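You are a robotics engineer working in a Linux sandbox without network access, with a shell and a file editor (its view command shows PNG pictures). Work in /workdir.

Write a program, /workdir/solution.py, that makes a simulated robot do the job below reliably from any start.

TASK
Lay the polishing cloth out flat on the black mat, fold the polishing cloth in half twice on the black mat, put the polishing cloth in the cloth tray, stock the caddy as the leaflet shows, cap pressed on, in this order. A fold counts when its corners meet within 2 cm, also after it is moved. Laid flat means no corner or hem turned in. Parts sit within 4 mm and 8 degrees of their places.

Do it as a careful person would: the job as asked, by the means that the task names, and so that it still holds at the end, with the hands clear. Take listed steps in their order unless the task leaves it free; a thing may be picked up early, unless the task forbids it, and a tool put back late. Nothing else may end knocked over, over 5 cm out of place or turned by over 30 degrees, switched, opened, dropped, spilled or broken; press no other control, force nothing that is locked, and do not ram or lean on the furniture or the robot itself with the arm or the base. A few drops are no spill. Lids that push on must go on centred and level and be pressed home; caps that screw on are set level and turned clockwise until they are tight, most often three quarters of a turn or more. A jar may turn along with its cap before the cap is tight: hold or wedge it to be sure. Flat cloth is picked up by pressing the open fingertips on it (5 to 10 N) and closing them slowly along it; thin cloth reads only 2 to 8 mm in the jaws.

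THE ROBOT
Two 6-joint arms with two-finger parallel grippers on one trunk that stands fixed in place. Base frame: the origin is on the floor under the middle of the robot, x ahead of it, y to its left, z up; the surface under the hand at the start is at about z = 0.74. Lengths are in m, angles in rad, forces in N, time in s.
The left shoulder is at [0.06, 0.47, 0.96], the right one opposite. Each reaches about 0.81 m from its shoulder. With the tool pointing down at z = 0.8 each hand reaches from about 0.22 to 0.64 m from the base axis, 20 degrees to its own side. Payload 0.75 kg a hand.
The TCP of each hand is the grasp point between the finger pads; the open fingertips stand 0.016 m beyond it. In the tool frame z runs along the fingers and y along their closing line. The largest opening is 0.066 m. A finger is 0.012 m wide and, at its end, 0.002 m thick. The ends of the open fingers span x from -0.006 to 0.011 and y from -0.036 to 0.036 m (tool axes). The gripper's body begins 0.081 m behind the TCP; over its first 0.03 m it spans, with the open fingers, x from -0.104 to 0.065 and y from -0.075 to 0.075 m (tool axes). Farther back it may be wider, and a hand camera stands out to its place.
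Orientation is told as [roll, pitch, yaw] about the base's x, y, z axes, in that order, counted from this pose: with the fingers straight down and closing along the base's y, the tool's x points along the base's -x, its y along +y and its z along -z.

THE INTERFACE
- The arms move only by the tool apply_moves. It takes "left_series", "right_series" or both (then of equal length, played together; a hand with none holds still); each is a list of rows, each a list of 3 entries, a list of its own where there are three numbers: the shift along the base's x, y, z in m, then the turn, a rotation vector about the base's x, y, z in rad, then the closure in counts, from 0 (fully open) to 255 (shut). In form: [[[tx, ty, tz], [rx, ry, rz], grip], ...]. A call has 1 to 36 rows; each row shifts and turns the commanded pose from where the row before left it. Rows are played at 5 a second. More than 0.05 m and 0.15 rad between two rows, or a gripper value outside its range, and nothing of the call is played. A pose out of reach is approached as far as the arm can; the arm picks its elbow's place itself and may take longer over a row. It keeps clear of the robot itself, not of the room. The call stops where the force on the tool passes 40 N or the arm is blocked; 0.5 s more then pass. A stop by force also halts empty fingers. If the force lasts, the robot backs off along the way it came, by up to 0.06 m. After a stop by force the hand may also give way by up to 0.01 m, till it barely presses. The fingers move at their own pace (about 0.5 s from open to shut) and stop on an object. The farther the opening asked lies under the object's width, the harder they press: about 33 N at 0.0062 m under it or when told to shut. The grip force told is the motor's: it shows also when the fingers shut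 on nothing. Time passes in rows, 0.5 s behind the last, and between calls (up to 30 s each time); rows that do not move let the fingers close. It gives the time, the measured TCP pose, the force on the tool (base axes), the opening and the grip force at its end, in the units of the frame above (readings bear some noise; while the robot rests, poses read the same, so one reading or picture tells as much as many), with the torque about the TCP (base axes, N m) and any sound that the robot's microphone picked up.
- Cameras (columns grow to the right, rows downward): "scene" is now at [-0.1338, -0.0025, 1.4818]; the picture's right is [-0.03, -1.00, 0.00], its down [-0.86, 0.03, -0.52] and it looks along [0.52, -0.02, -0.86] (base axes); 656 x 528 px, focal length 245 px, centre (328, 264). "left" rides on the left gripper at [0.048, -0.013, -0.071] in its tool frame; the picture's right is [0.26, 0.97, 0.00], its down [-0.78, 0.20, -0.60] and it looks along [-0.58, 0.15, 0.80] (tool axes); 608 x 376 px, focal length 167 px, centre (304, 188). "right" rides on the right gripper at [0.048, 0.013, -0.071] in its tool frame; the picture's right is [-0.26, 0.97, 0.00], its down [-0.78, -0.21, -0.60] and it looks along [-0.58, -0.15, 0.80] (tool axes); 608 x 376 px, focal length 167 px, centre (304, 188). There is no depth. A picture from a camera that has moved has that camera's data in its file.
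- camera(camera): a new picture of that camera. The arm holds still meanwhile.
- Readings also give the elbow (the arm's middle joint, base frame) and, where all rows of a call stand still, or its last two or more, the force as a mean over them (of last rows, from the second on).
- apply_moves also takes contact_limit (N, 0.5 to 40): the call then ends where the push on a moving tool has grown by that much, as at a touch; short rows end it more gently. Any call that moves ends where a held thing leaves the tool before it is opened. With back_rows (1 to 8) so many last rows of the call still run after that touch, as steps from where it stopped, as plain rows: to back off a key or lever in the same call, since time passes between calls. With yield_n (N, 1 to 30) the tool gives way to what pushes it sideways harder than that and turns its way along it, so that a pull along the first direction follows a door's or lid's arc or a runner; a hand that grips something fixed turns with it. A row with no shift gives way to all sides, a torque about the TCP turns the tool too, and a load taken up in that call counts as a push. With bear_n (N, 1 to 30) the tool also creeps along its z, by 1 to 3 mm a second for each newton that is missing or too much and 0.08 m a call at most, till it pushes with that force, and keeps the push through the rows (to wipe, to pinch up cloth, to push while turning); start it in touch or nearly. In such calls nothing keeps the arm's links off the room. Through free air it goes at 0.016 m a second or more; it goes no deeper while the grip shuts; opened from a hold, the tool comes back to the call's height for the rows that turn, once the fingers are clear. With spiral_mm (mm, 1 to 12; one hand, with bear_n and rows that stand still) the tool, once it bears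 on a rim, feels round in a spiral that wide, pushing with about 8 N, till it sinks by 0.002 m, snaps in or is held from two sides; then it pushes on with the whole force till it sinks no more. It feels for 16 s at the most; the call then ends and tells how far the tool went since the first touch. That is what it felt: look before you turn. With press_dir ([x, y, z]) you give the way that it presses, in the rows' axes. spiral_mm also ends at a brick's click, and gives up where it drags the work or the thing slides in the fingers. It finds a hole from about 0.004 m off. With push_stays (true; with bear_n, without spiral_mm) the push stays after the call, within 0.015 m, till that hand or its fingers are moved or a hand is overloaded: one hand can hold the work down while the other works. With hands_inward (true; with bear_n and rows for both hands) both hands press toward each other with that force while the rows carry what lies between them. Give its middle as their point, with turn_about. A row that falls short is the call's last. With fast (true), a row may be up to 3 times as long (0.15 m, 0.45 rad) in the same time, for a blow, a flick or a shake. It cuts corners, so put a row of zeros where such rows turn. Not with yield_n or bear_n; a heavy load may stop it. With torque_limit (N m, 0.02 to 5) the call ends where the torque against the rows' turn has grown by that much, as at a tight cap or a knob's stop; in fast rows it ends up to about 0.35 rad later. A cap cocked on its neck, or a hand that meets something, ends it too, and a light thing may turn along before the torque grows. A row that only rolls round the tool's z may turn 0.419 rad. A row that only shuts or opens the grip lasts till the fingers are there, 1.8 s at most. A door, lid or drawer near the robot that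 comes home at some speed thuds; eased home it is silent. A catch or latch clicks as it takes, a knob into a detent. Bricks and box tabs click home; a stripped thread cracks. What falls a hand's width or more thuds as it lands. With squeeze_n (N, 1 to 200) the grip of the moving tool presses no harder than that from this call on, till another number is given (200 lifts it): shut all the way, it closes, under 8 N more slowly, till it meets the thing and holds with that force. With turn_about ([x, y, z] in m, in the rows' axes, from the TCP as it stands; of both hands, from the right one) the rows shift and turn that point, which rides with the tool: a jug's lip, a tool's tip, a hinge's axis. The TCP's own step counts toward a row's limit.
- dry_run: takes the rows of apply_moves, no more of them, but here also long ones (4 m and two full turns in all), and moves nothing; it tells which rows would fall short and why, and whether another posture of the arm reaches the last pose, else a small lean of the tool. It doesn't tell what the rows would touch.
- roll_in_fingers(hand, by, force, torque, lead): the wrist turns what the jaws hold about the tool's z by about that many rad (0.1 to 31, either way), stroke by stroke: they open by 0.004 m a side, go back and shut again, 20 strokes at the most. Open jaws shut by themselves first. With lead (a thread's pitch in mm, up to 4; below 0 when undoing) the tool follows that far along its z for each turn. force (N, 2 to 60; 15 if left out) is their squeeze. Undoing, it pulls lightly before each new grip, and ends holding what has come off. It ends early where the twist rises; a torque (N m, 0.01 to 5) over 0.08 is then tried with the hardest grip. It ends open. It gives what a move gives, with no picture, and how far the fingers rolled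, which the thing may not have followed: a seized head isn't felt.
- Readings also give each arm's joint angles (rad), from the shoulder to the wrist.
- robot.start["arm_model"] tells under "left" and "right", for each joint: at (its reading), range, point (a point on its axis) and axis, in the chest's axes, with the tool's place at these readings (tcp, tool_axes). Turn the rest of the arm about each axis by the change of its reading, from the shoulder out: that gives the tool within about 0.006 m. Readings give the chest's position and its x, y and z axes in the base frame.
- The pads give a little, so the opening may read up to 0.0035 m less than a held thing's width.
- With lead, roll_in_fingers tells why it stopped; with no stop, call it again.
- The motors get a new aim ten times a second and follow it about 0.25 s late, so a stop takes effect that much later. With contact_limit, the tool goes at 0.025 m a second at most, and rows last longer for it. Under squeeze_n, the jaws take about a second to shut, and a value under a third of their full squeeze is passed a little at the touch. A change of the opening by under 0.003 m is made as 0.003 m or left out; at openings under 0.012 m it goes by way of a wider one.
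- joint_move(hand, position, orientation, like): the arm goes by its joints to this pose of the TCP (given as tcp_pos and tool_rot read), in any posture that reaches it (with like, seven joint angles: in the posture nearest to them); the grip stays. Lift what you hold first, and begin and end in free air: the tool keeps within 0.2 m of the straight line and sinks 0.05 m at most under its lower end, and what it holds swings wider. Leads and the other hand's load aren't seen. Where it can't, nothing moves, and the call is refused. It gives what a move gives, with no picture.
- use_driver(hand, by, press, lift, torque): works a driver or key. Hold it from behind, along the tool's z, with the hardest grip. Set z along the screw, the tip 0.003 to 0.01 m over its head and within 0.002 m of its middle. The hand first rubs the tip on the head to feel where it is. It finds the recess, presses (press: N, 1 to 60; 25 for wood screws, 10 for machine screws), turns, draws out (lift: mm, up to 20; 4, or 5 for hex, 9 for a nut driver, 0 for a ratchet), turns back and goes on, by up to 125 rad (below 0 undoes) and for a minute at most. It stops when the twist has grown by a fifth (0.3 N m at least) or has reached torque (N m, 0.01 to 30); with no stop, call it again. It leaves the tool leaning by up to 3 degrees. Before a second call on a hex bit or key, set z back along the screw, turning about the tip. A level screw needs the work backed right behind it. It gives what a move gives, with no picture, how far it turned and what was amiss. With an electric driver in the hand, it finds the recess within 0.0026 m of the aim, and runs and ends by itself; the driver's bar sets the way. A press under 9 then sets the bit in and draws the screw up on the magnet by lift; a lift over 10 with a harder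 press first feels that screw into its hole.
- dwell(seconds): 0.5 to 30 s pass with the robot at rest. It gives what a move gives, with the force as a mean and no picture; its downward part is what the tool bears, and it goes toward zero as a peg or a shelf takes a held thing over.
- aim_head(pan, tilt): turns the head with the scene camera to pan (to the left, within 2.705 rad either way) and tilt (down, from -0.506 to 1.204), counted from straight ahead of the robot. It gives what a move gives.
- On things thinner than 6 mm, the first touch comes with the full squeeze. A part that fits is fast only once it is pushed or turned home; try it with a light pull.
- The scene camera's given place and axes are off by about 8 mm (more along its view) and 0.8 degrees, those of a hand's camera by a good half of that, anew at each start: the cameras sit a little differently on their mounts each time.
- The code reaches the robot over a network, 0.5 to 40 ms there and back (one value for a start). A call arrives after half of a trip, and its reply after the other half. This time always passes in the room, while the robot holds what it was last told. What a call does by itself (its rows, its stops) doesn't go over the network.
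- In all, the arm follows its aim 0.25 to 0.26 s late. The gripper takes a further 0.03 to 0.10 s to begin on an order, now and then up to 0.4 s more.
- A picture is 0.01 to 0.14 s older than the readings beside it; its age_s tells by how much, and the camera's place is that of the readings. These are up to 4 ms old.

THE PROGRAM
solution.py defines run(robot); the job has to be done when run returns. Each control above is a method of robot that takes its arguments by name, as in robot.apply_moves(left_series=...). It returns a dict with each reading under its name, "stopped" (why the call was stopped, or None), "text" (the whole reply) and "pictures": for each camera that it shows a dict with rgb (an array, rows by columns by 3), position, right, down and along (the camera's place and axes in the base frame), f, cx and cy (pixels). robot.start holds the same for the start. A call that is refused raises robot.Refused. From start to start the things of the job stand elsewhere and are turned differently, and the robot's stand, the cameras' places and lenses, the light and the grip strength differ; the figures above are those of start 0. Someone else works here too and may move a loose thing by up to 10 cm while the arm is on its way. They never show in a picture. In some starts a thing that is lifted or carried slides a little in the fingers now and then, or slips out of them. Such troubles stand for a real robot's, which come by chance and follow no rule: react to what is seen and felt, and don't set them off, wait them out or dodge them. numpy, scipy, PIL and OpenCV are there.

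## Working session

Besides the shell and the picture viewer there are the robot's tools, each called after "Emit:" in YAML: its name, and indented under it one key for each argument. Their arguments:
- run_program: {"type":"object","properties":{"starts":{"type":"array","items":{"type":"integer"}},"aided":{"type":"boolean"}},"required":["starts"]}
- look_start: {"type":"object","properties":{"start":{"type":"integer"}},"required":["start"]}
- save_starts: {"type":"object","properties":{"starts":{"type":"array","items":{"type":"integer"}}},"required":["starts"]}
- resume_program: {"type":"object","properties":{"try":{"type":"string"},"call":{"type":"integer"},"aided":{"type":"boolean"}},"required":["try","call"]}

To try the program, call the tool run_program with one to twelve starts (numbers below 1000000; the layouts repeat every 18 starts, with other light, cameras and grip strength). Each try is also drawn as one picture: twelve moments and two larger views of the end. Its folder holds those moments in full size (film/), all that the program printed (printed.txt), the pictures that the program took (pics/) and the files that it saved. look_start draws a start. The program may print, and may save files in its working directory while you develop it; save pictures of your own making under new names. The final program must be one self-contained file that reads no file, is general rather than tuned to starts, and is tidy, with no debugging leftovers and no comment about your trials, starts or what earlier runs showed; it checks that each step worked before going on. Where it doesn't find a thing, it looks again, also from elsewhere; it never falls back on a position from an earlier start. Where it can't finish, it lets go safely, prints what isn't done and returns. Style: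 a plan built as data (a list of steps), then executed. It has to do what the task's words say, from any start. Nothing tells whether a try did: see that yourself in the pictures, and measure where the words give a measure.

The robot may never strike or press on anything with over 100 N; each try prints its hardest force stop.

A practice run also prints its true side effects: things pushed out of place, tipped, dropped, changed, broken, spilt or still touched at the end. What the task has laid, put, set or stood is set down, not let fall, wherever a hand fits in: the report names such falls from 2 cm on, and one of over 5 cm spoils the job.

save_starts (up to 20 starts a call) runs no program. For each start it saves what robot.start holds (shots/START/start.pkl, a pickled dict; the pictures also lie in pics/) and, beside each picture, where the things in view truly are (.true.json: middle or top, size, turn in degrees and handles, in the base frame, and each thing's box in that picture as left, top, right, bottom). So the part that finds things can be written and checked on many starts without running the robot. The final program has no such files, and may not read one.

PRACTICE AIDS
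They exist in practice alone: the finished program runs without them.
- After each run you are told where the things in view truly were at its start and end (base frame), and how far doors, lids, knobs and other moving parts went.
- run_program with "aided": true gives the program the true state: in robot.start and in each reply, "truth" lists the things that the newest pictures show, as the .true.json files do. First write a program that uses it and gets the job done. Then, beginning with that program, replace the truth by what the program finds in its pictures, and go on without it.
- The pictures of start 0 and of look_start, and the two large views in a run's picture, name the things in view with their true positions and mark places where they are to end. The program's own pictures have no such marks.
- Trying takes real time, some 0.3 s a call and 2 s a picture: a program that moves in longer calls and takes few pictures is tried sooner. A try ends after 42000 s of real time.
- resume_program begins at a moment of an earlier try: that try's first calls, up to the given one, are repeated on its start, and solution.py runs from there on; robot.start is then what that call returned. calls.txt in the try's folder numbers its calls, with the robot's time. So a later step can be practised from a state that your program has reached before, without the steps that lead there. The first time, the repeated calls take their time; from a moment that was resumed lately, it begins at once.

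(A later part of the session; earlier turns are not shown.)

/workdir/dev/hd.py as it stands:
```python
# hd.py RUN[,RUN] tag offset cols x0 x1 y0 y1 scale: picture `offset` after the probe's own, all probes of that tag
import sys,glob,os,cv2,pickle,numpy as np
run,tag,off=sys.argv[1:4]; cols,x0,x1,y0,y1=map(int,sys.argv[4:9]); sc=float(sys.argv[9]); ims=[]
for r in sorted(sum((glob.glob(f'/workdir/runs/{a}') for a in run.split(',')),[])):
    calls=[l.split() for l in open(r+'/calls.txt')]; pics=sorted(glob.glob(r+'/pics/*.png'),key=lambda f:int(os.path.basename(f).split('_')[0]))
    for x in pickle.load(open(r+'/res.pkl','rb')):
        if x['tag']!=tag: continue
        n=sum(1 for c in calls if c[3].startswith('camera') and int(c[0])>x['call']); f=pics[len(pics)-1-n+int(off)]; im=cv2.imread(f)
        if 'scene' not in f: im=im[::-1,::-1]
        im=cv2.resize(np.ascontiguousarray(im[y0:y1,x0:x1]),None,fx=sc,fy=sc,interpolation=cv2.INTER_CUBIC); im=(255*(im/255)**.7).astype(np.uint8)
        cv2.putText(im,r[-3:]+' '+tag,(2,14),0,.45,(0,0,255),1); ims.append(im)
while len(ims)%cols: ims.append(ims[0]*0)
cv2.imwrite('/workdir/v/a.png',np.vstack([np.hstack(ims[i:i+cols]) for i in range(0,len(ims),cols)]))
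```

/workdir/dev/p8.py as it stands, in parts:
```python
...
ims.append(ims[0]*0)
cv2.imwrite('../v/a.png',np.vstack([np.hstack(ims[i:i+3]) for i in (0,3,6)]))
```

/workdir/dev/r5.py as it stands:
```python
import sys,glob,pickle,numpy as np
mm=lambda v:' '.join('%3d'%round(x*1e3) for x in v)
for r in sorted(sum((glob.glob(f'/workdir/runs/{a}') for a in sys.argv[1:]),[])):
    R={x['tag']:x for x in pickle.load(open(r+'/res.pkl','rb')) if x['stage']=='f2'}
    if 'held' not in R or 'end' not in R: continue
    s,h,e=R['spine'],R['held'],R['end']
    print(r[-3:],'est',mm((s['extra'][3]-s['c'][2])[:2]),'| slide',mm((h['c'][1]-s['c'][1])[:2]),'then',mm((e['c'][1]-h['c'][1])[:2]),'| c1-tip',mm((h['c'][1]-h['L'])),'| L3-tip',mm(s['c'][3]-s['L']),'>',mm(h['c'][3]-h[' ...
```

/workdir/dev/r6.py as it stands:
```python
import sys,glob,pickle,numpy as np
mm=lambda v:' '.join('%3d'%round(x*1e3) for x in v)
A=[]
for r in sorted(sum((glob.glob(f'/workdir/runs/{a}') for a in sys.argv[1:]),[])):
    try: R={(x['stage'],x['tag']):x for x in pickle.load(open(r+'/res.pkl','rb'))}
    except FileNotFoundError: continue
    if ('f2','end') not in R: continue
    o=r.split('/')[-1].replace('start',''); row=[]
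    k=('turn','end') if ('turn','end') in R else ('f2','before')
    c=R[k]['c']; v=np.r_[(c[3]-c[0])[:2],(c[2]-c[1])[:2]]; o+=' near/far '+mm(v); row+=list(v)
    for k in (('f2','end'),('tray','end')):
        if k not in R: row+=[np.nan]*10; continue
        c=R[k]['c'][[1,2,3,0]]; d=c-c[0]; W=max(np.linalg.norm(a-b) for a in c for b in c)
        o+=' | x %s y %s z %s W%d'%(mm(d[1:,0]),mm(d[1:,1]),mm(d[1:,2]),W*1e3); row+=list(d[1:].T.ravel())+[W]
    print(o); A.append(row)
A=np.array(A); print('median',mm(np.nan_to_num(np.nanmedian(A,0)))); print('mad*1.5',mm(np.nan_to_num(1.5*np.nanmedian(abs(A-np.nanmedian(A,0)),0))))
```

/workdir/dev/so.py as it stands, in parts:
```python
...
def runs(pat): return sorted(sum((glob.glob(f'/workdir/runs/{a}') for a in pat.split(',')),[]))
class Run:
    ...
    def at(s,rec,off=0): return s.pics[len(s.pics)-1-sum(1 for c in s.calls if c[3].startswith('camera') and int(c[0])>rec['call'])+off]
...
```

Emit:
run_program:
  starts: [375,376,379,381,384,385,386,387,388,389,390,393]
  aided: true

```text
start 375: the program ran to its end; ended at 339 s after 260 calls; force stops 0; side effects: none; picture: runs/105_start375/film.png
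truly, at the start (base frame, m): polishing cloth middle [0.346, 0.282, 0.74], its own corners [[0.213, 0.46, 0.741], [0.192, 0.161, 0.704], [0.47, 0.111, 0.744], [0.513, 0.411, 0.741]], 100% lying open; black mat top [0.455, -0.05, 0.742], turned -90.0 degrees; cloth tray top [0.393, -0.436, 0.744], turned -88.0 degrees; cleaning caddy middle [0.597, 0.25, 0.756], turned 102.0 degrees; dropper bottle middle [0.652, -0.333, 0.78], turned -154.0 degrees; dust blower middle [0.711, -0.5, 0.797], turned -66.0 degrees; swab tube middle [0.629, -0.405, 0.78], turned 26.0 degrees; dropper cap middle [0.553, -0.335, 0.75], turned 77.0 degrees; cloth tray middle [0.393, -0.436, 0.752], turned -88.0 degrees
truly, at the end (base frame, m): polishing cloth middle [0.392, -0.443, 0.75], its own corners [[0.465, -0.377, 0.758], [0.463, -0.371, 0.745], [0.468, -0.373, 0.747], [0.467, -0.382, 0.749]], 27% lying open; black mat top [0.455, -0.05, 0.742], turned -90.0 degrees; cloth tray top [0.393, -0.436, 0.744], turned -88.0 degrees; cleaning caddy middle [0.597, 0.25, 0.756], turned 102.0 degrees; dropper bottle middle [0.652, -0.333, 0.78], turned -154.0 degrees; dust blower middle [0.711, -0.5, 0.797], turned -66.0 degrees; swab tube middle [0.629, -0.405, 0.78], turned 26.0 degrees; dropper cap middle [0.553, -0.335, 0.75], turned 77.0 degrees; cloth tray middle [0.393, -0.436, 0.752], turned -88.0 degrees
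V0 | flat4 | turn@138 4,3 | s0.8 | s0.1 | f2@236 x 6 5 9 y 2 -4 -13 W22 | w4.7 | tray@260 x 5 4 2 y -2 -11 -6 W14 | []

start 376: the program ran to its end; ended at 297 s after 217 calls; force stops 0; side effects: none; picture: runs/105_start376/film.png
truly, at the start (base frame, m): polishing cloth middle [0.349, 0.298, 0.741], its own corners [[0.213, 0.473, 0.741], [0.188, 0.173, 0.714], [0.477, 0.131, 0.744], [0.514, 0.428, 0.741]], 100% lying open; black mat top [0.455, -0.05, 0.742], turned -90.0 degrees; cloth tray top [0.378, -0.414, 0.744], turned -90.0 degrees; cleaning caddy middle [0.566, 0.367, 0.756], turned -122.0 degrees; dropper bottle middle [0.564, -0.343, 0.78], turned -120.0 degrees; dust blower middle [0.555, -0.435, 0.797], turned -102.0 degrees; swab tube middle [0.662, -0.397, 0.78], turned -64.0 degrees; dropper cap middle [0.672, -0.5, 0.75], turned 95.0 degrees; cloth tray middle [0.378, -0.414, 0.752], turned -90.0 degrees
truly, at the end (base frame, m): polishing cloth middle [0.376, -0.416, 0.749], its own corners [[0.452, -0.348, 0.747], [0.446, -0.341, 0.745], [0.448, -0.341, 0.747], [0.453, -0.36, 0.749]], 27% lying open; black mat top [0.455, -0.05, 0.742], turned -90.0 degrees; cloth tray top [0.378, -0.414, 0.744], turned -90.0 degrees; cleaning caddy middle [0.566, 0.367, 0.756], turned -122.0 degrees; dropper bottle middle [0.564, -0.343, 0.78], turned -120.0 degrees; dust blower middle [0.555, -0.435, 0.797], turned -102.0 degrees; swab tube middle [0.662, -0.397, 0.78], turned -64.0 degrees; dropper cap middle [0.672, -0.5, 0.75], turned 95.0 degrees; cloth tray middle [0.378, -0.414, 0.752], turned -90.0 degrees
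V1 | flat4 | turn@130 6,4 | s0.0 | f2@191 x 1 4 1 y 3 -5 -4 W9 | w2.8 | tray@217 x 2 7 6 y 0 -19 -7 W21 | []

start 379: the program ran to its end; ended at 286 s after 213 calls; force stops 0; side effects: none; picture: runs/105_start379/film.png
truly, at the start (base frame, m): polishing cloth middle [0.363, 0.262, 0.742], its own corners [[0.219, 0.43, 0.741], [0.197, 0.129, 0.738], [0.5, 0.102, 0.744], [0.522, 0.401, 0.741]], 100% lying open; black mat top [0.455, -0.05, 0.742], turned -90.0 degrees; cloth tray top [0.397, -0.404, 0.744], turned -90.0 degrees; cleaning caddy middle [0.551, 0.267, 0.756], turned -114.0 degrees; dropper bottle middle [0.555, -0.472, 0.78], turned 18.0 degrees; dust blower middle [0.697, -0.512, 0.797], turned 58.0 degrees; swab tube middle [0.541, -0.601, 0.78], turned 134.0 degrees; dropper cap middle [0.569, -0.357, 0.75], turned -67.0 degrees; cloth tray middle [0.397, -0.404, 0.752], turned -90.0 degrees
truly, at the end (base frame, m): polishing cloth middle [0.401, -0.4, 0.75], its own corners [[0.469, -0.321, 0.752], [0.474, -0.333, 0.745], [0.477, -0.339, 0.748], [0.473, -0.331, 0.749]], 26% lying open; black mat top [0.455, -0.05, 0.742], turned -90.0 degrees; cloth tray top [0.397, -0.404, 0.744], turned -90.0 degrees; cleaning caddy middle [0.551, 0.267, 0.756], turned -114.0 degrees; dropper bottle middle [0.555, -0.472, 0.78], turned 18.0 degrees; dust blower middle [0.697, -0.512, 0.797], turned 58.0 degrees; swab tube middle [0.541, -0.601, 0.78], turned 134.0 degrees; dropper cap middle [0.569, -0.357, 0.75], turned -67.0 degrees; cloth tray middle [0.397, -0.404, 0.752], turned -90.0 degrees
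V0 | flat4 | turn@128 6,4 | s0.0 | f2@189 x 4 -7 7 y -3 5 -11 W22 | w2.7 | tray@213 x 3 -1 -5 y -6 2 12 W20 | []

start 381: the program ran to its end; ended at 341 s after 252 calls; force stops 0; side effects: none; picture: runs/105_start381/film.png
truly, at the start (base frame, m): polishing cloth middle [0.396, 0.272, 0.743], its own corners [[0.224, 0.409, 0.741], [0.261, 0.109, 0.743], [0.56, 0.15, 0.751], [0.527, 0.436, 0.741]], 100% lying open; black mat top [0.455, -0.05, 0.742], turned -90.0 degrees; cloth tray top [0.388, -0.415, 0.744], turned -90.0 degrees; cleaning caddy middle [0.555, 0.283, 0.756], turned -100.0 degrees; dropper bottle middle [0.709, -0.347, 0.78], turned -117.0 degrees; dust blower middle [0.411, -0.589, 0.797], turned 131.0 degrees; swab tube middle [0.656, -0.523, 0.78], turned -160.0 degrees; dropper cap middle [0.55, -0.29, 0.75], turned 29.0 degrees; cloth tray middle [0.388, -0.415, 0.752], turned -90.0 degrees
truly, at the end (base frame, m): polishing cloth middle [0.384, -0.42, 0.749], its own corners [[0.443, -0.336, 0.749], [0.439, -0.336, 0.745], [0.442, -0.336, 0.747], [0.448, -0.345, 0.748]], 26% lying open; black mat top [0.455, -0.05, 0.742], turned -90.0 degrees; cloth tray top [0.388, -0.415, 0.744], turned -90.0 degrees; cleaning caddy middle [0.555, 0.283, 0.756], turned -100.0 degrees; dropper bottle middle [0.709, -0.347, 0.78], turned -117.0 degrees; dust blower middle [0.411, -0.589, 0.797], turned 131.0 degrees; swab tube middle [0.656, -0.523, 0.78], turned -160.0 degrees; dropper cap middle [0.55, -0.29, 0.75], turned 29.0 degrees; cloth tray middle [0.388, -0.415, 0.752], turned -90.0 degrees
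V0 | flat4 | turn@130 5,4 | s0.8 | s0.0 | f2@228 x 3 4 -114 y 2 0 -66 W136 | w2.8 | tray@252 x 3 9 4 y 0 -9 0 W13 | []

start 384: the program ran to its end; ended at 343 s after 279 calls; force stops 0; side effects: none; picture: runs/105_start384/film.png
truly, at the start (base frame, m): polishing cloth middle [0.333, 0.284, 0.739], its own corners [[0.195, 0.444, 0.712], [0.194, 0.141, 0.707], [0.476, 0.131, 0.744], [0.481, 0.433, 0.741]], 100% lying open; black mat top [0.455, -0.05, 0.742], turned -90.0 degrees; cloth tray top [0.365, -0.395, 0.744], turned -90.0 degrees; cleaning caddy middle [0.591, 0.314, 0.756], turned 40.0 degrees; dropper bottle middle [0.611, -0.399, 0.78], turned -141.0 degrees; dust blower middle [0.501, -0.579, 0.797], turned -57.0 degrees; swab tube middle [0.602, -0.299, 0.78], turned -66.0 degrees; dropper cap middle [0.647, -0.464, 0.75], turned -48.0 degrees; cloth tray middle [0.365, -0.395, 0.752], turned -90.0 degrees
truly, at the end (base frame, m): polishing cloth middle [0.401, -0.029, 0.745], its own corners [[0.25, 0.028, 0.748], [0.542, 0.054, 0.743], [0.533, 0.068, 0.744], [0.245, 0.019, 0.745]], 52% lying open; black mat top [0.455, -0.05, 0.742], turned -90.0 degrees; cloth tray top [0.365, -0.395, 0.744], turned -90.0 degrees; cleaning caddy middle [0.591, 0.314, 0.756], turned 40.0 degrees; dropper bottle middle [0.611, -0.399, 0.78], turned -141.0 degrees; dust blower middle [0.501, -0.579, 0.797], turned -57.0 degrees; swab tube middle [0.602, -0.299, 0.78], turned -66.0 degrees; dropper cap middle [0.647, -0.464, 0.75], turned -48.0 degrees; cloth tray middle [0.365, -0.395, 0.752], turned -90.0 degrees
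Could not fold the cloth in half again: the fingers did not get both layers of the halved cloth.
V1 | flat4 | turn@131 5,5 | s0.9 | s1.0 | s0.9 | s1.0 | FAIL@274 | f2 x -9 -297 -292 y 14 -35 -26 W299

start 385: the program ran to its end; ended at 326 s after 234 calls; force stops 0; side effects: none; picture: runs/105_start385/film.png
truly, at the start (base frame, m): polishing cloth middle [0.383, 0.274, 0.742], its own corners [[0.263, 0.46, 0.741], [0.201, 0.164, 0.74], [0.495, 0.096, 0.744], [0.547, 0.388, 0.775]], 100% lying open; black mat top [0.455, -0.05, 0.742], turned -90.0 degrees; cloth tray top [0.373, -0.416, 0.744], turned -93.0 degrees; cleaning caddy middle [0.571, 0.316, 0.756], turned 100.0 degrees; dropper bottle middle [0.59, -0.338, 0.78], turned 133.0 degrees; dust blower middle [0.572, -0.589, 0.797], turned -32.0 degrees; swab tube middle [0.599, -0.509, 0.78], turned -102.0 degrees; dropper cap middle [0.652, -0.345, 0.75], turned -81.0 degrees; cloth tray middle [0.373, -0.416, 0.752], turned -93.0 degrees
truly, at the end (base frame, m): polishing cloth middle [0.357, -0.422, 0.75], its own corners [[0.418, -0.336, 0.749], [0.417, -0.339, 0.745], [0.424, -0.35, 0.747], [0.424, -0.353, 0.749]], 26% lying open; black mat top [0.455, -0.05, 0.742], turned -90.0 degrees; cloth tray top [0.373, -0.416, 0.744], turned -93.0 degrees; cleaning caddy middle [0.571, 0.316, 0.756], turned 100.0 degrees; dropper bottle middle [0.59, -0.338, 0.78], turned 133.0 degrees; dust blower middle [0.572, -0.589, 0.797], turned -32.0 degrees; swab tube middle [0.599, -0.509, 0.78], turned -102.0 degrees; dropper cap middle [0.652, -0.345, 0.75], turned -81.0 degrees; cloth tray middle [0.373, -0.416, 0.752], turned -93.0 degrees
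V0 | flat4 | turn@146 5,4 | s0.0 | f2@210 x 4 5 7 y 0 -4 1 W9 | w3.8 | tray@234 x 7 7 1 y -11 -14 3 W18 | []

start 386: the program ran to its end; ended at 379 s after 265 calls; force stops 0; side effects: none; picture: runs/105_start386/film.png
truly, at the start (base frame, m): polishing cloth middle [0.363, 0.347, 0.741], its own corners [[0.224, 0.52, 0.741], [0.193, 0.219, 0.736], [0.493, 0.181, 0.742], [0.525, 0.482, 0.741]], 100% lying open; black mat top [0.455, -0.05, 0.742], turned -90.0 degrees; cloth tray top [0.375, -0.396, 0.744], turned -87.0 degrees; cleaning caddy middle [0.609, 0.339, 0.756], turned 52.0 degrees; dropper bottle middle [0.566, -0.418, 0.78], turned 56.0 degrees; dust blower middle [0.505, -0.565, 0.797], turned -72.0 degrees; swab tube middle [0.727, -0.376, 0.78], turned 8.0 degrees; dropper cap middle [0.556, -0.346, 0.75], turned 36.0 degrees; cloth tray middle [0.375, -0.396, 0.752], turned -87.0 degrees
truly, at the end (base frame, m): polishing cloth middle [0.366, -0.399, 0.75], its own corners [[0.429, -0.318, 0.754], [0.426, -0.319, 0.745], [0.428, -0.319, 0.746], [0.415, -0.318, 0.75]], 25% lying open; black mat top [0.455, -0.05, 0.742], turned -90.0 degrees; cloth tray top [0.375, -0.396, 0.744], turned -87.0 degrees; cleaning caddy middle [0.609, 0.339, 0.756], turned 52.0 degrees; dropper bottle middle [0.566, -0.418, 0.78], turned 56.0 degrees; dust blower middle [0.505, -0.565, 0.797], turned -72.0 degrees; swab tube middle [0.727, -0.376, 0.78], turned 8.0 degrees; dropper cap middle [0.556, -0.346, 0.75], turned 36.0 degrees; cloth tray middle [0.375, -0.396, 0.752], turned -87.0 degrees
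V0 | flat8 | turn@183 4,2 | s0.0 | f2@242 x 2 -14 -1 y 1 10 1 W19 | w2.7 | tray@265 x 2 -11 3 y 0 1 1 W15 | []

start 387: the program ran to its end; ended at 300 s after 217 calls; force stops 0; side effects: none; picture: runs/105_start387/film.png
truly, at the start (base frame, m): polishing cloth middle [0.35, 0.335, 0.74], its own corners [[0.223, 0.517, 0.741], [0.19, 0.22, 0.706], [0.468, 0.161, 0.743], [0.521, 0.458, 0.741]], 100% lying open; black mat top [0.455, -0.05, 0.742], turned -90.0 degrees; cloth tray top [0.394, -0.402, 0.744], turned -95.0 degrees; cleaning caddy middle [0.578, 0.24, 0.756], turned -138.0 degrees; dropper bottle middle [0.579, -0.333, 0.78], turned -178.0 degrees; dust blower middle [0.579, -0.467, 0.797], turned 62.0 degrees; swab tube middle [0.652, -0.556, 0.78], turned -134.0 degrees; dropper cap middle [0.582, -0.547, 0.75], turned -125.0 degrees; cloth tray middle [0.394, -0.402, 0.752], turned -95.0 degrees
truly, at the end (base frame, m): polishing cloth middle [0.384, -0.404, 0.75], its own corners [[0.455, -0.336, 0.752], [0.453, -0.322, 0.745], [0.46, -0.333, 0.748], [0.455, -0.344, 0.749]], 26% lying open; black mat top [0.455, -0.05, 0.742], turned -90.0 degrees; cloth tray top [0.394, -0.402, 0.744], turned -95.0 degrees; cleaning caddy middle [0.578, 0.24, 0.756], turned -138.0 degrees; dropper bottle middle [0.579, -0.333, 0.78], turned -178.0 degrees; dust blower middle [0.579, -0.467, 0.797], turned 62.0 degrees; swab tube middle [0.652, -0.556, 0.78], turned -134.0 degrees; dropper cap middle [0.582, -0.547, 0.75], turned -125.0 degrees; cloth tray middle [0.394, -0.402, 0.752], turned -95.0 degrees
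   [call 67 stopped: stopped in row 1 (left hand): the arm was blocked (arm near the robot's body); the commanded pose is now the measured one]
V1 | flat4 | turn@135 4,4 | s0.0 | f2@193 x -1 -3 -3 y 4 -7 -8 W17 | w3.0 | tray@217 x 7 2 2 y -11 -22 -14 W22 | []

start 388: the program ran to its end; ended at 315 s after 217 calls; force stops 0; side effects: none; picture: runs/105_start388/film.png
truly, at the start (base frame, m): polishing cloth middle [0.418, 0.292, 0.743], its own corners [[0.298, 0.476, 0.741], [0.238, 0.181, 0.741], [0.534, 0.117, 0.744], [0.588, 0.389, 0.744]], 100% lying open; black mat top [0.455, -0.05, 0.742], turned -90.0 degrees; cloth tray top [0.408, -0.408, 0.744], turned -95.0 degrees; cleaning caddy middle [0.598, 0.298, 0.756], turned 126.0 degrees; dropper bottle middle [0.617, -0.411, 0.78], turned 164.0 degrees; dust blower middle [0.481, -0.591, 0.797], turned -20.0 degrees; swab tube middle [0.666, -0.576, 0.78], turned 98.0 degrees; dropper cap middle [0.685, -0.323, 0.75], turned 83.0 degrees; cloth tray middle [0.408, -0.408, 0.752], turned -95.0 degrees
truly, at the end (base frame, m): polishing cloth middle [0.403, -0.411, 0.749], its own corners [[0.472, -0.344, 0.757], [0.482, -0.339, 0.745], [0.484, -0.346, 0.748], [0.476, -0.354, 0.751]], 27% lying open; black mat top [0.455, -0.05, 0.742], turned -90.0 degrees; cloth tray top [0.408, -0.408, 0.744], turned -95.0 degrees; cleaning caddy middle [0.598, 0.298, 0.756], turned 126.0 degrees; dropper bottle middle [0.617, -0.411, 0.78], turned 164.0 degrees; dust blower middle [0.481, -0.591, 0.797], turned -20.0 degrees; swab tube middle [0.666, -0.576, 0.78], turned 98.0 degrees; dropper cap middle [0.685, -0.323, 0.75], turned 83.0 degrees; cloth tray middle [0.408, -0.408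, 0.752], turned -95.0 degrees
V1 | flat4 | turn@133 4,4 | s0.0 | f2@193 x 1 -9 -11 y -1 -7 -15 W22 | w4.0 | tray@217 x 2 -6 -10 y -7 -15 -5 W17 | []

start 389: the program ran to its end; ended at 307 s after 219 calls; force stops 0; side effects: none; picture: runs/105_start389/film.png
truly, at the start (base frame, m): polishing cloth middle [0.35, 0.292, 0.74], its own corners [[0.216, 0.469, 0.741], [0.188, 0.169, 0.713], [0.475, 0.123, 0.742], [0.516, 0.422, 0.741]], 100% lying open; black mat top [0.455, -0.1, 0.742], turned -90.0 degrees; cloth tray top [0.373, -0.461, 0.744], turned -88.0 degrees; cleaning caddy middle [0.615, 0.242, 0.756], turned -178.0 degrees; dropper bottle middle [0.527, -0.577, 0.78], turned 100.0 degrees; dust blower middle [0.695, -0.478, 0.797], turned -38.0 degrees; swab tube middle [0.597, -0.456, 0.78], turned -54.0 degrees; dropper cap middle [0.632, -0.402, 0.75], turned -170.0 degrees; cloth tray middle [0.373, -0.461, 0.752], turned -88.0 degrees
truly, at the end (base frame, m): polishing cloth middle [0.371, -0.464, 0.75], its own corners [[0.452, -0.392, 0.749], [0.441, -0.392, 0.745], [0.446, -0.4, 0.746], [0.452, -0.407, 0.748]], 26% lying open; black mat top [0.455, -0.1, 0.742], turned -90.0 degrees; cloth tray top [0.373, -0.461, 0.744], turned -88.0 degrees; cleaning caddy middle [0.615, 0.242, 0.756], turned -178.0 degrees; dropper bottle middle [0.527, -0.577, 0.78], turned 100.0 degrees; dust blower middle [0.695, -0.478, 0.797], turned -38.0 degrees; swab tube middle [0.597, -0.456, 0.78], turned -54.0 degrees; dropper cap middle [0.632, -0.402, 0.75], turned -170.0 degrees; cloth tray middle [0.373, -0.461, 0.752], turned -88.0 degrees
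V1 | flat4 | turn@138 4,2 | s0.0 | f2@198 x 1 7 10 y -1 -7 -3 W12 | w3.0 | tray@219 x 5 11 11 y -8 -15 0 W19 | []

start 390: the program ran to its end; ended at 417 s after 309 calls; force stops 0; side effects: none; picture: runs/105_start390/film.png
truly, at the start (base frame, m): polishing cloth middle [0.349, 0.283, 0.74], its own corners [[0.189, 0.424, 0.716], [0.208, 0.123, 0.741], [0.51, 0.147, 0.742], [0.481, 0.448, 0.741]], 100% lying open; black mat top [0.455, -0.1, 0.742], turned -90.0 degrees; cloth tray top [0.368, -0.452, 0.744], turned -88.0 degrees; cleaning caddy middle [0.593, 0.322, 0.756], turned -171.0 degrees; dropper bottle middle [0.646, -0.459, 0.78], turned 123.0 degrees; dust blower middle [0.528, -0.578, 0.797], turned 176.0 degrees; swab tube middle [0.45, -0.627, 0.78], turned -31.0 degrees; dropper cap middle [0.686, -0.524, 0.75], turned -96.0 degrees; cloth tray middle [0.368, -0.452, 0.752], turned -88.0 degrees
truly, at the end (base frame, m): polishing cloth middle [0.402, -0.034, 0.744], its own corners [[0.246, 0.021, 0.744], [0.54, 0.051, 0.743], [0.543, 0.052, 0.746], [0.246, 0.021, 0.747]], 52% lying open; black mat top [0.455, -0.1, 0.742], turned -90.0 degrees; cloth tray top [0.368, -0.452, 0.744], turned -88.0 degrees; cleaning caddy middle [0.593, 0.322, 0.756], turned -171.0 degrees; dropper bottle middle [0.646, -0.459, 0.78], turned 123.0 degrees; dust blower middle [0.528, -0.578, 0.797], turned 176.0 degrees; swab tube middle [0.45, -0.627, 0.78], turned -31.0 degrees; dropper cap middle [0.686, -0.524, 0.75], turned -96.0 degrees; cloth tray middle [0.368, -0.452, 0.752], turned -88.0 degrees
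Could not fold the cloth in half again: the fingers did not get both layers of the halved cloth.
V1 | flat6 | turn@167 6,5 | s0.8 | s0.8 | s0.7 | s1.0 | FAIL@304 | f2 x 3 -294 -294 y 1 -31 -31 W299

start 393: the program ran to its end; ended at 311 s after 228 calls; force stops 0; side effects: none; picture: runs/105_start393/film.png
truly, at the start (base frame, m): polishing cloth middle [0.346, 0.282, 0.74], its own corners [[0.213, 0.46, 0.741], [0.192, 0.161, 0.704], [0.47, 0.111, 0.744], [0.513, 0.411, 0.741]], 100% lying open; black mat top [0.455, -0.05, 0.742], turned -90.0 degrees; cloth tray top [0.393, -0.436, 0.744], turned -88.0 degrees; cleaning caddy middle [0.597, 0.25, 0.756], turned 102.0 degrees; dropper bottle middle [0.652, -0.333, 0.78], turned -154.0 degrees; dust blower middle [0.711, -0.5, 0.797], turned -66.0 degrees; swab tube middle [0.629, -0.405, 0.78], turned 26.0 degrees; dropper cap middle [0.553, -0.335, 0.75], turned 77.0 degrees; cloth tray middle [0.393, -0.436, 0.752], turned -88.0 degrees
truly, at the end (base frame, m): polishing cloth middle [0.388, -0.439, 0.749], its own corners [[0.444, -0.355, 0.751], [0.449, -0.354, 0.745], [0.453, -0.355, 0.747], [0.436, -0.36, 0.748]], 27% lying open; black mat top [0.455, -0.05, 0.742], turned -90.0 degrees; cloth tray top [0.393, -0.436, 0.744], turned -88.0 degrees; cleaning caddy middle [0.597, 0.25, 0.756], turned 102.0 degrees; dropper bottle middle [0.652, -0.333, 0.78], turned -154.0 degrees; dust blower middle [0.711, -0.5, 0.797], turned -66.0 degrees; swab tube middle [0.629, -0.405, 0.78], turned 26.0 degrees; dropper cap middle [0.553, -0.335, 0.75], turned 77.0 degrees; cloth tray middle [0.393, -0.436, 0.752], turned -88.0 degrees
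V0 | flat4 | turn@143 4,5 | s0.0 | f2@204 x 5 -12 -7 y -2 1 4 W17 | w2.7 | tray@228 x 4 -13 -5 y -1 -6 -1 W18 | []
```

```bash
cd /workdir; python3 dev/r6.py '105_*'; python3 dev/r5.py '105_*'; python3 dev/hd.py '105_start375,105_start381,105_start384,105_start390,105_start385,105_start386' in 1 7 250 400 130 290 1.8
```

```text
105_375 near/far   3  -3   3   1 | x   6   5   9 y   2  -4 -13 z   2   4  15 W21 | x   5   4   2 y  -2 -11  -6 z   2   4  13 W14
105_376 near/far   4  -4   4   2 | x   1   4   1 y   3  -5  -4 z   2   4   5 W8 | x   2   7   6 y   0 -19  -7 z   2   4   2 W20
105_379 near/far   5  -3   2  -3 | x   4  -7   7 y  -3   5 -11 z   3   6  12 W22 | x   3  -1  -5 y  -6   2  12 z   3   4   7 W20
105_381 near/far   5  -1   3   2 | x   3   4 -114 y   2   0 -66 z   2   3  17 W136 | x   3   9   4 y   0  -9   0 z   2   3   4 W13
105_384 near/far   5   1   4   3 | x  -9 -297 -292 y  14 -35 -26 z   1   2   5 W299
105_385 near/far   4  -3   4  -2 | x   4   5   7 y   0  -4   1 z   2   4   6 W9 | x   7   7   1 y -11 -14   3 z   2   4   4 W18
105_386 near/far   4  -2  -1   2 | x   2 -14  -1 y   1  10   1 z   1   5  16 W19 | x   2 -11   3 y   0   1   1 z   1   5   9 W14
105_387 near/far   4  -1   3   3 | x  -1  -3  -3 y   4  -7  -8 z   2   4  14 W17 | x   7   2   2 y -11 -22 -14 z   3   4   7 W22
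105_388 near/far   4  -1   4  -2 | x   1  -9 -11 y  -1  -7 -15 z   3   6  12 W22 | x   2  -6 -10 y  -7 -15  -5 z   3   6  12 W17
105_389 near/far   2  -4   2  -1 | x   1   7  10 y  -1  -7  -3 z   1   3   5 W11 | x   5  11  11 y  -8 -15   0 z   1   3   4 W18
105_390 near/far   6   2   5  -1 | x   3 -294 -294 y   1 -31 -31 z   3   4   1 W298
105_393 near/far   4  -2   4  -3 | x   5 -12  -7 y  -2   1   4 z   3   4  10 W17 | x   4 -13  -5 y  -1  -6  -1 z   2   3   6 W17
median   4  -2   3   0   2  -5  -2   1  -5 -10   2   4  11  21   3   3   2  -4 -13   0   2   4   7  18
mad*1.5   1   2   1   3   2  14  14   3   5  13   2   1   8   9   2   8   4   6   8   6   1   1   4   4
375 est   2  -4 | slide  -2   6 then  -3   2 | c1-tip  30  39 -15 | L3-tip -43  10  11 >  32  27   7 >  32  37 -11 | L4 -44  14   3 >  36  28   0
376 est   1  -4 | slide   0   3 then  -2   3 | c1-tip  29  30 -15 | L3-tip -37  12   4 >  33  12   9 >  31  28 -11 | L4 -27  15   6 >  28  29 -10
379 est  -3   1 | slide   1  -1 then  -1   2 | c1-tip  41  29 -14 | L3-tip -45  15   3 >  28  31  -2 >  33  36  -8 | L4 -40  23  -8 >  47  20  -2
381 est   1  -2 | slide   1   1 then  -2   3 | c1-tip  34  29 -14 | L3-tip -41  18  -6 >  32  27  -3 >  36  32 -11 | L4 -45  19 -15 > -82 -35   3
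385 est  -1  -1 | slide   2   0 then   1  -2 | c1-tip  38  27 -15 | L3-tip -45  12  -1 >  41  20   2 >  44  21 -11 | L4 -45  17   2 >  46  26  -9
386 est  -2  -1 | slide   0   3 then  -2   4 | c1-tip  43  30 -15 | L3-tip -41  22  -4 >  24  34   0 >  27  44 -10 | L4 -44  20 -11 >  40  35   1
387 est   1  -4 | slide   0   5 then  -1   2 | c1-tip  29  32 -16 | L3-tip -32   9   6 >  27  12   9 >  25  27 -12 | L4 -33  14  -1 >  25  26  -2
388 est   2  -3 | slide   2   1 then  -2   1 | c1-tip  28  33 -15 | L3-tip -26  10   3 >  20   6  14 >  17  27  -9 | L4 -18  11   5 >  15  19  -3
389 est   1  -2 | slide  -1   1 then   0   3 | c1-tip  28  32 -15 | L3-tip -40  12   1 >  36  15  10 >  35  28 -12 | L4 -39  19   3 >  38  32 -10
393 est  -1   1 | slide   8  -1 then  -3   2 | c1-tip  43  24 -14 | L3-tip -34  13   1 >  29   7  14 >  28  27 -10 | L4 -33  22  -4 >  33  30  -4
```

View /workdir/v/a.png

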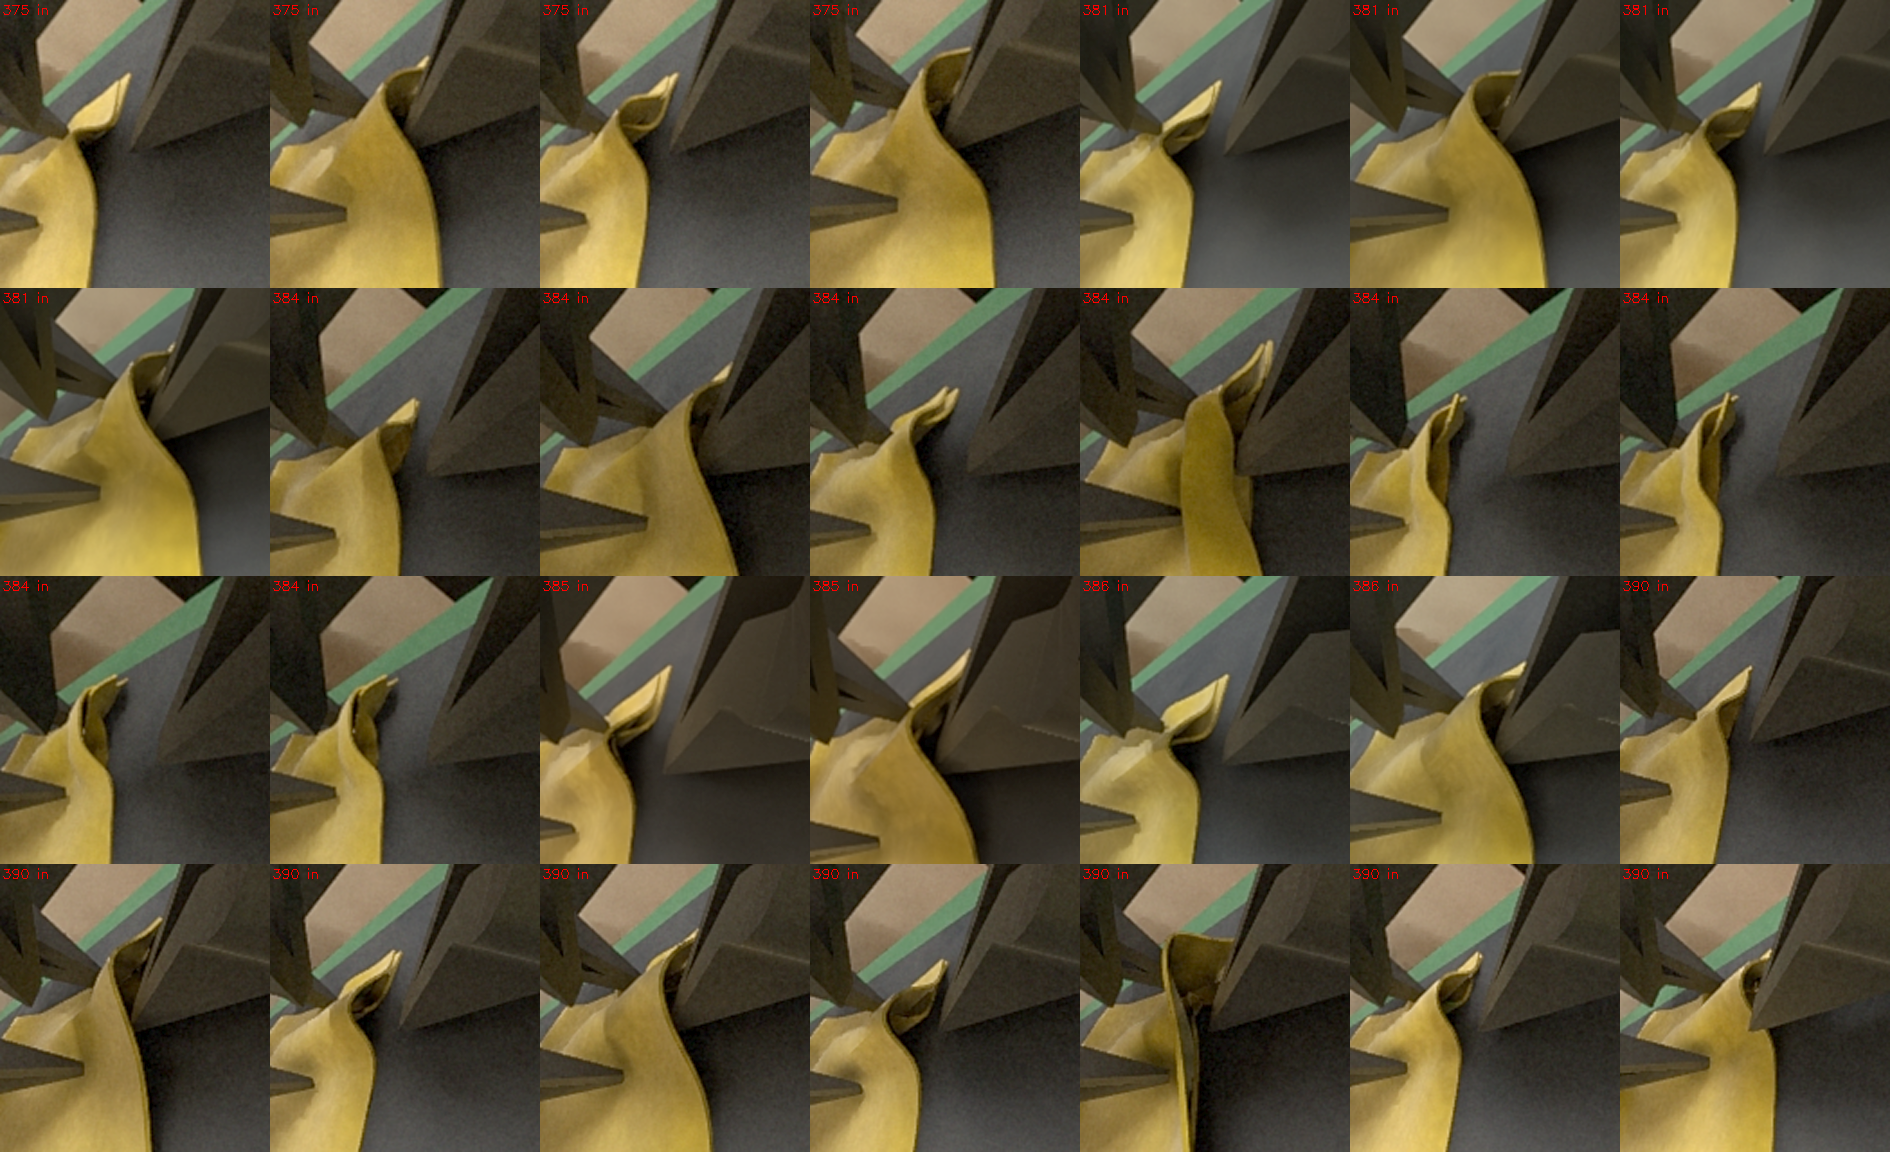

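```bash
cd /workdir/dev; cat > p9.py <<'E'
from so import *
ims=[]
for n in sys.argv[1].split(','):
    r=Run(runs(n)[0]); k=0
    for x in r.res:
        if x['tag'] in('in','lifted') and k<3:
            k+=1; im=cv2.imread(r.at(x,1 if x['tag']=='in' else -1))[::-1,::-1]
            im=im[140:250,275:365] if x['tag']=='in' else im[160:270,270:360]
            im=cv2.resize(cv2.fastNlMeansDenoisingColored(np.ascontiguousarray(im),None,3,3),None,fx=3.5,fy=3.5,interpolation=cv2.INTER_CUBIC); im=(255*np.clip(im/200,0,1)**.55).astype(np.uint8)
            cv2.putText(im,n[-3:]+' '+x['tag']+(' %.1f'%x['extra'][0] if x['tag']=='lifted' else ''),(2,14),0,.5,(0,0,255),1); ims.append(im)
while len(ims)%6: ims.append(ims[0]*0)
cv2.imwrite('../v/a.png',np.vstack([np.hstack(ims[i:i+6]) for i in range(0,len(ims),6)]))
E
python3 p9.py 105_start375,105_start381,105_start384,105_start390,105_start385,105_start393
```

```text
(no output)
```

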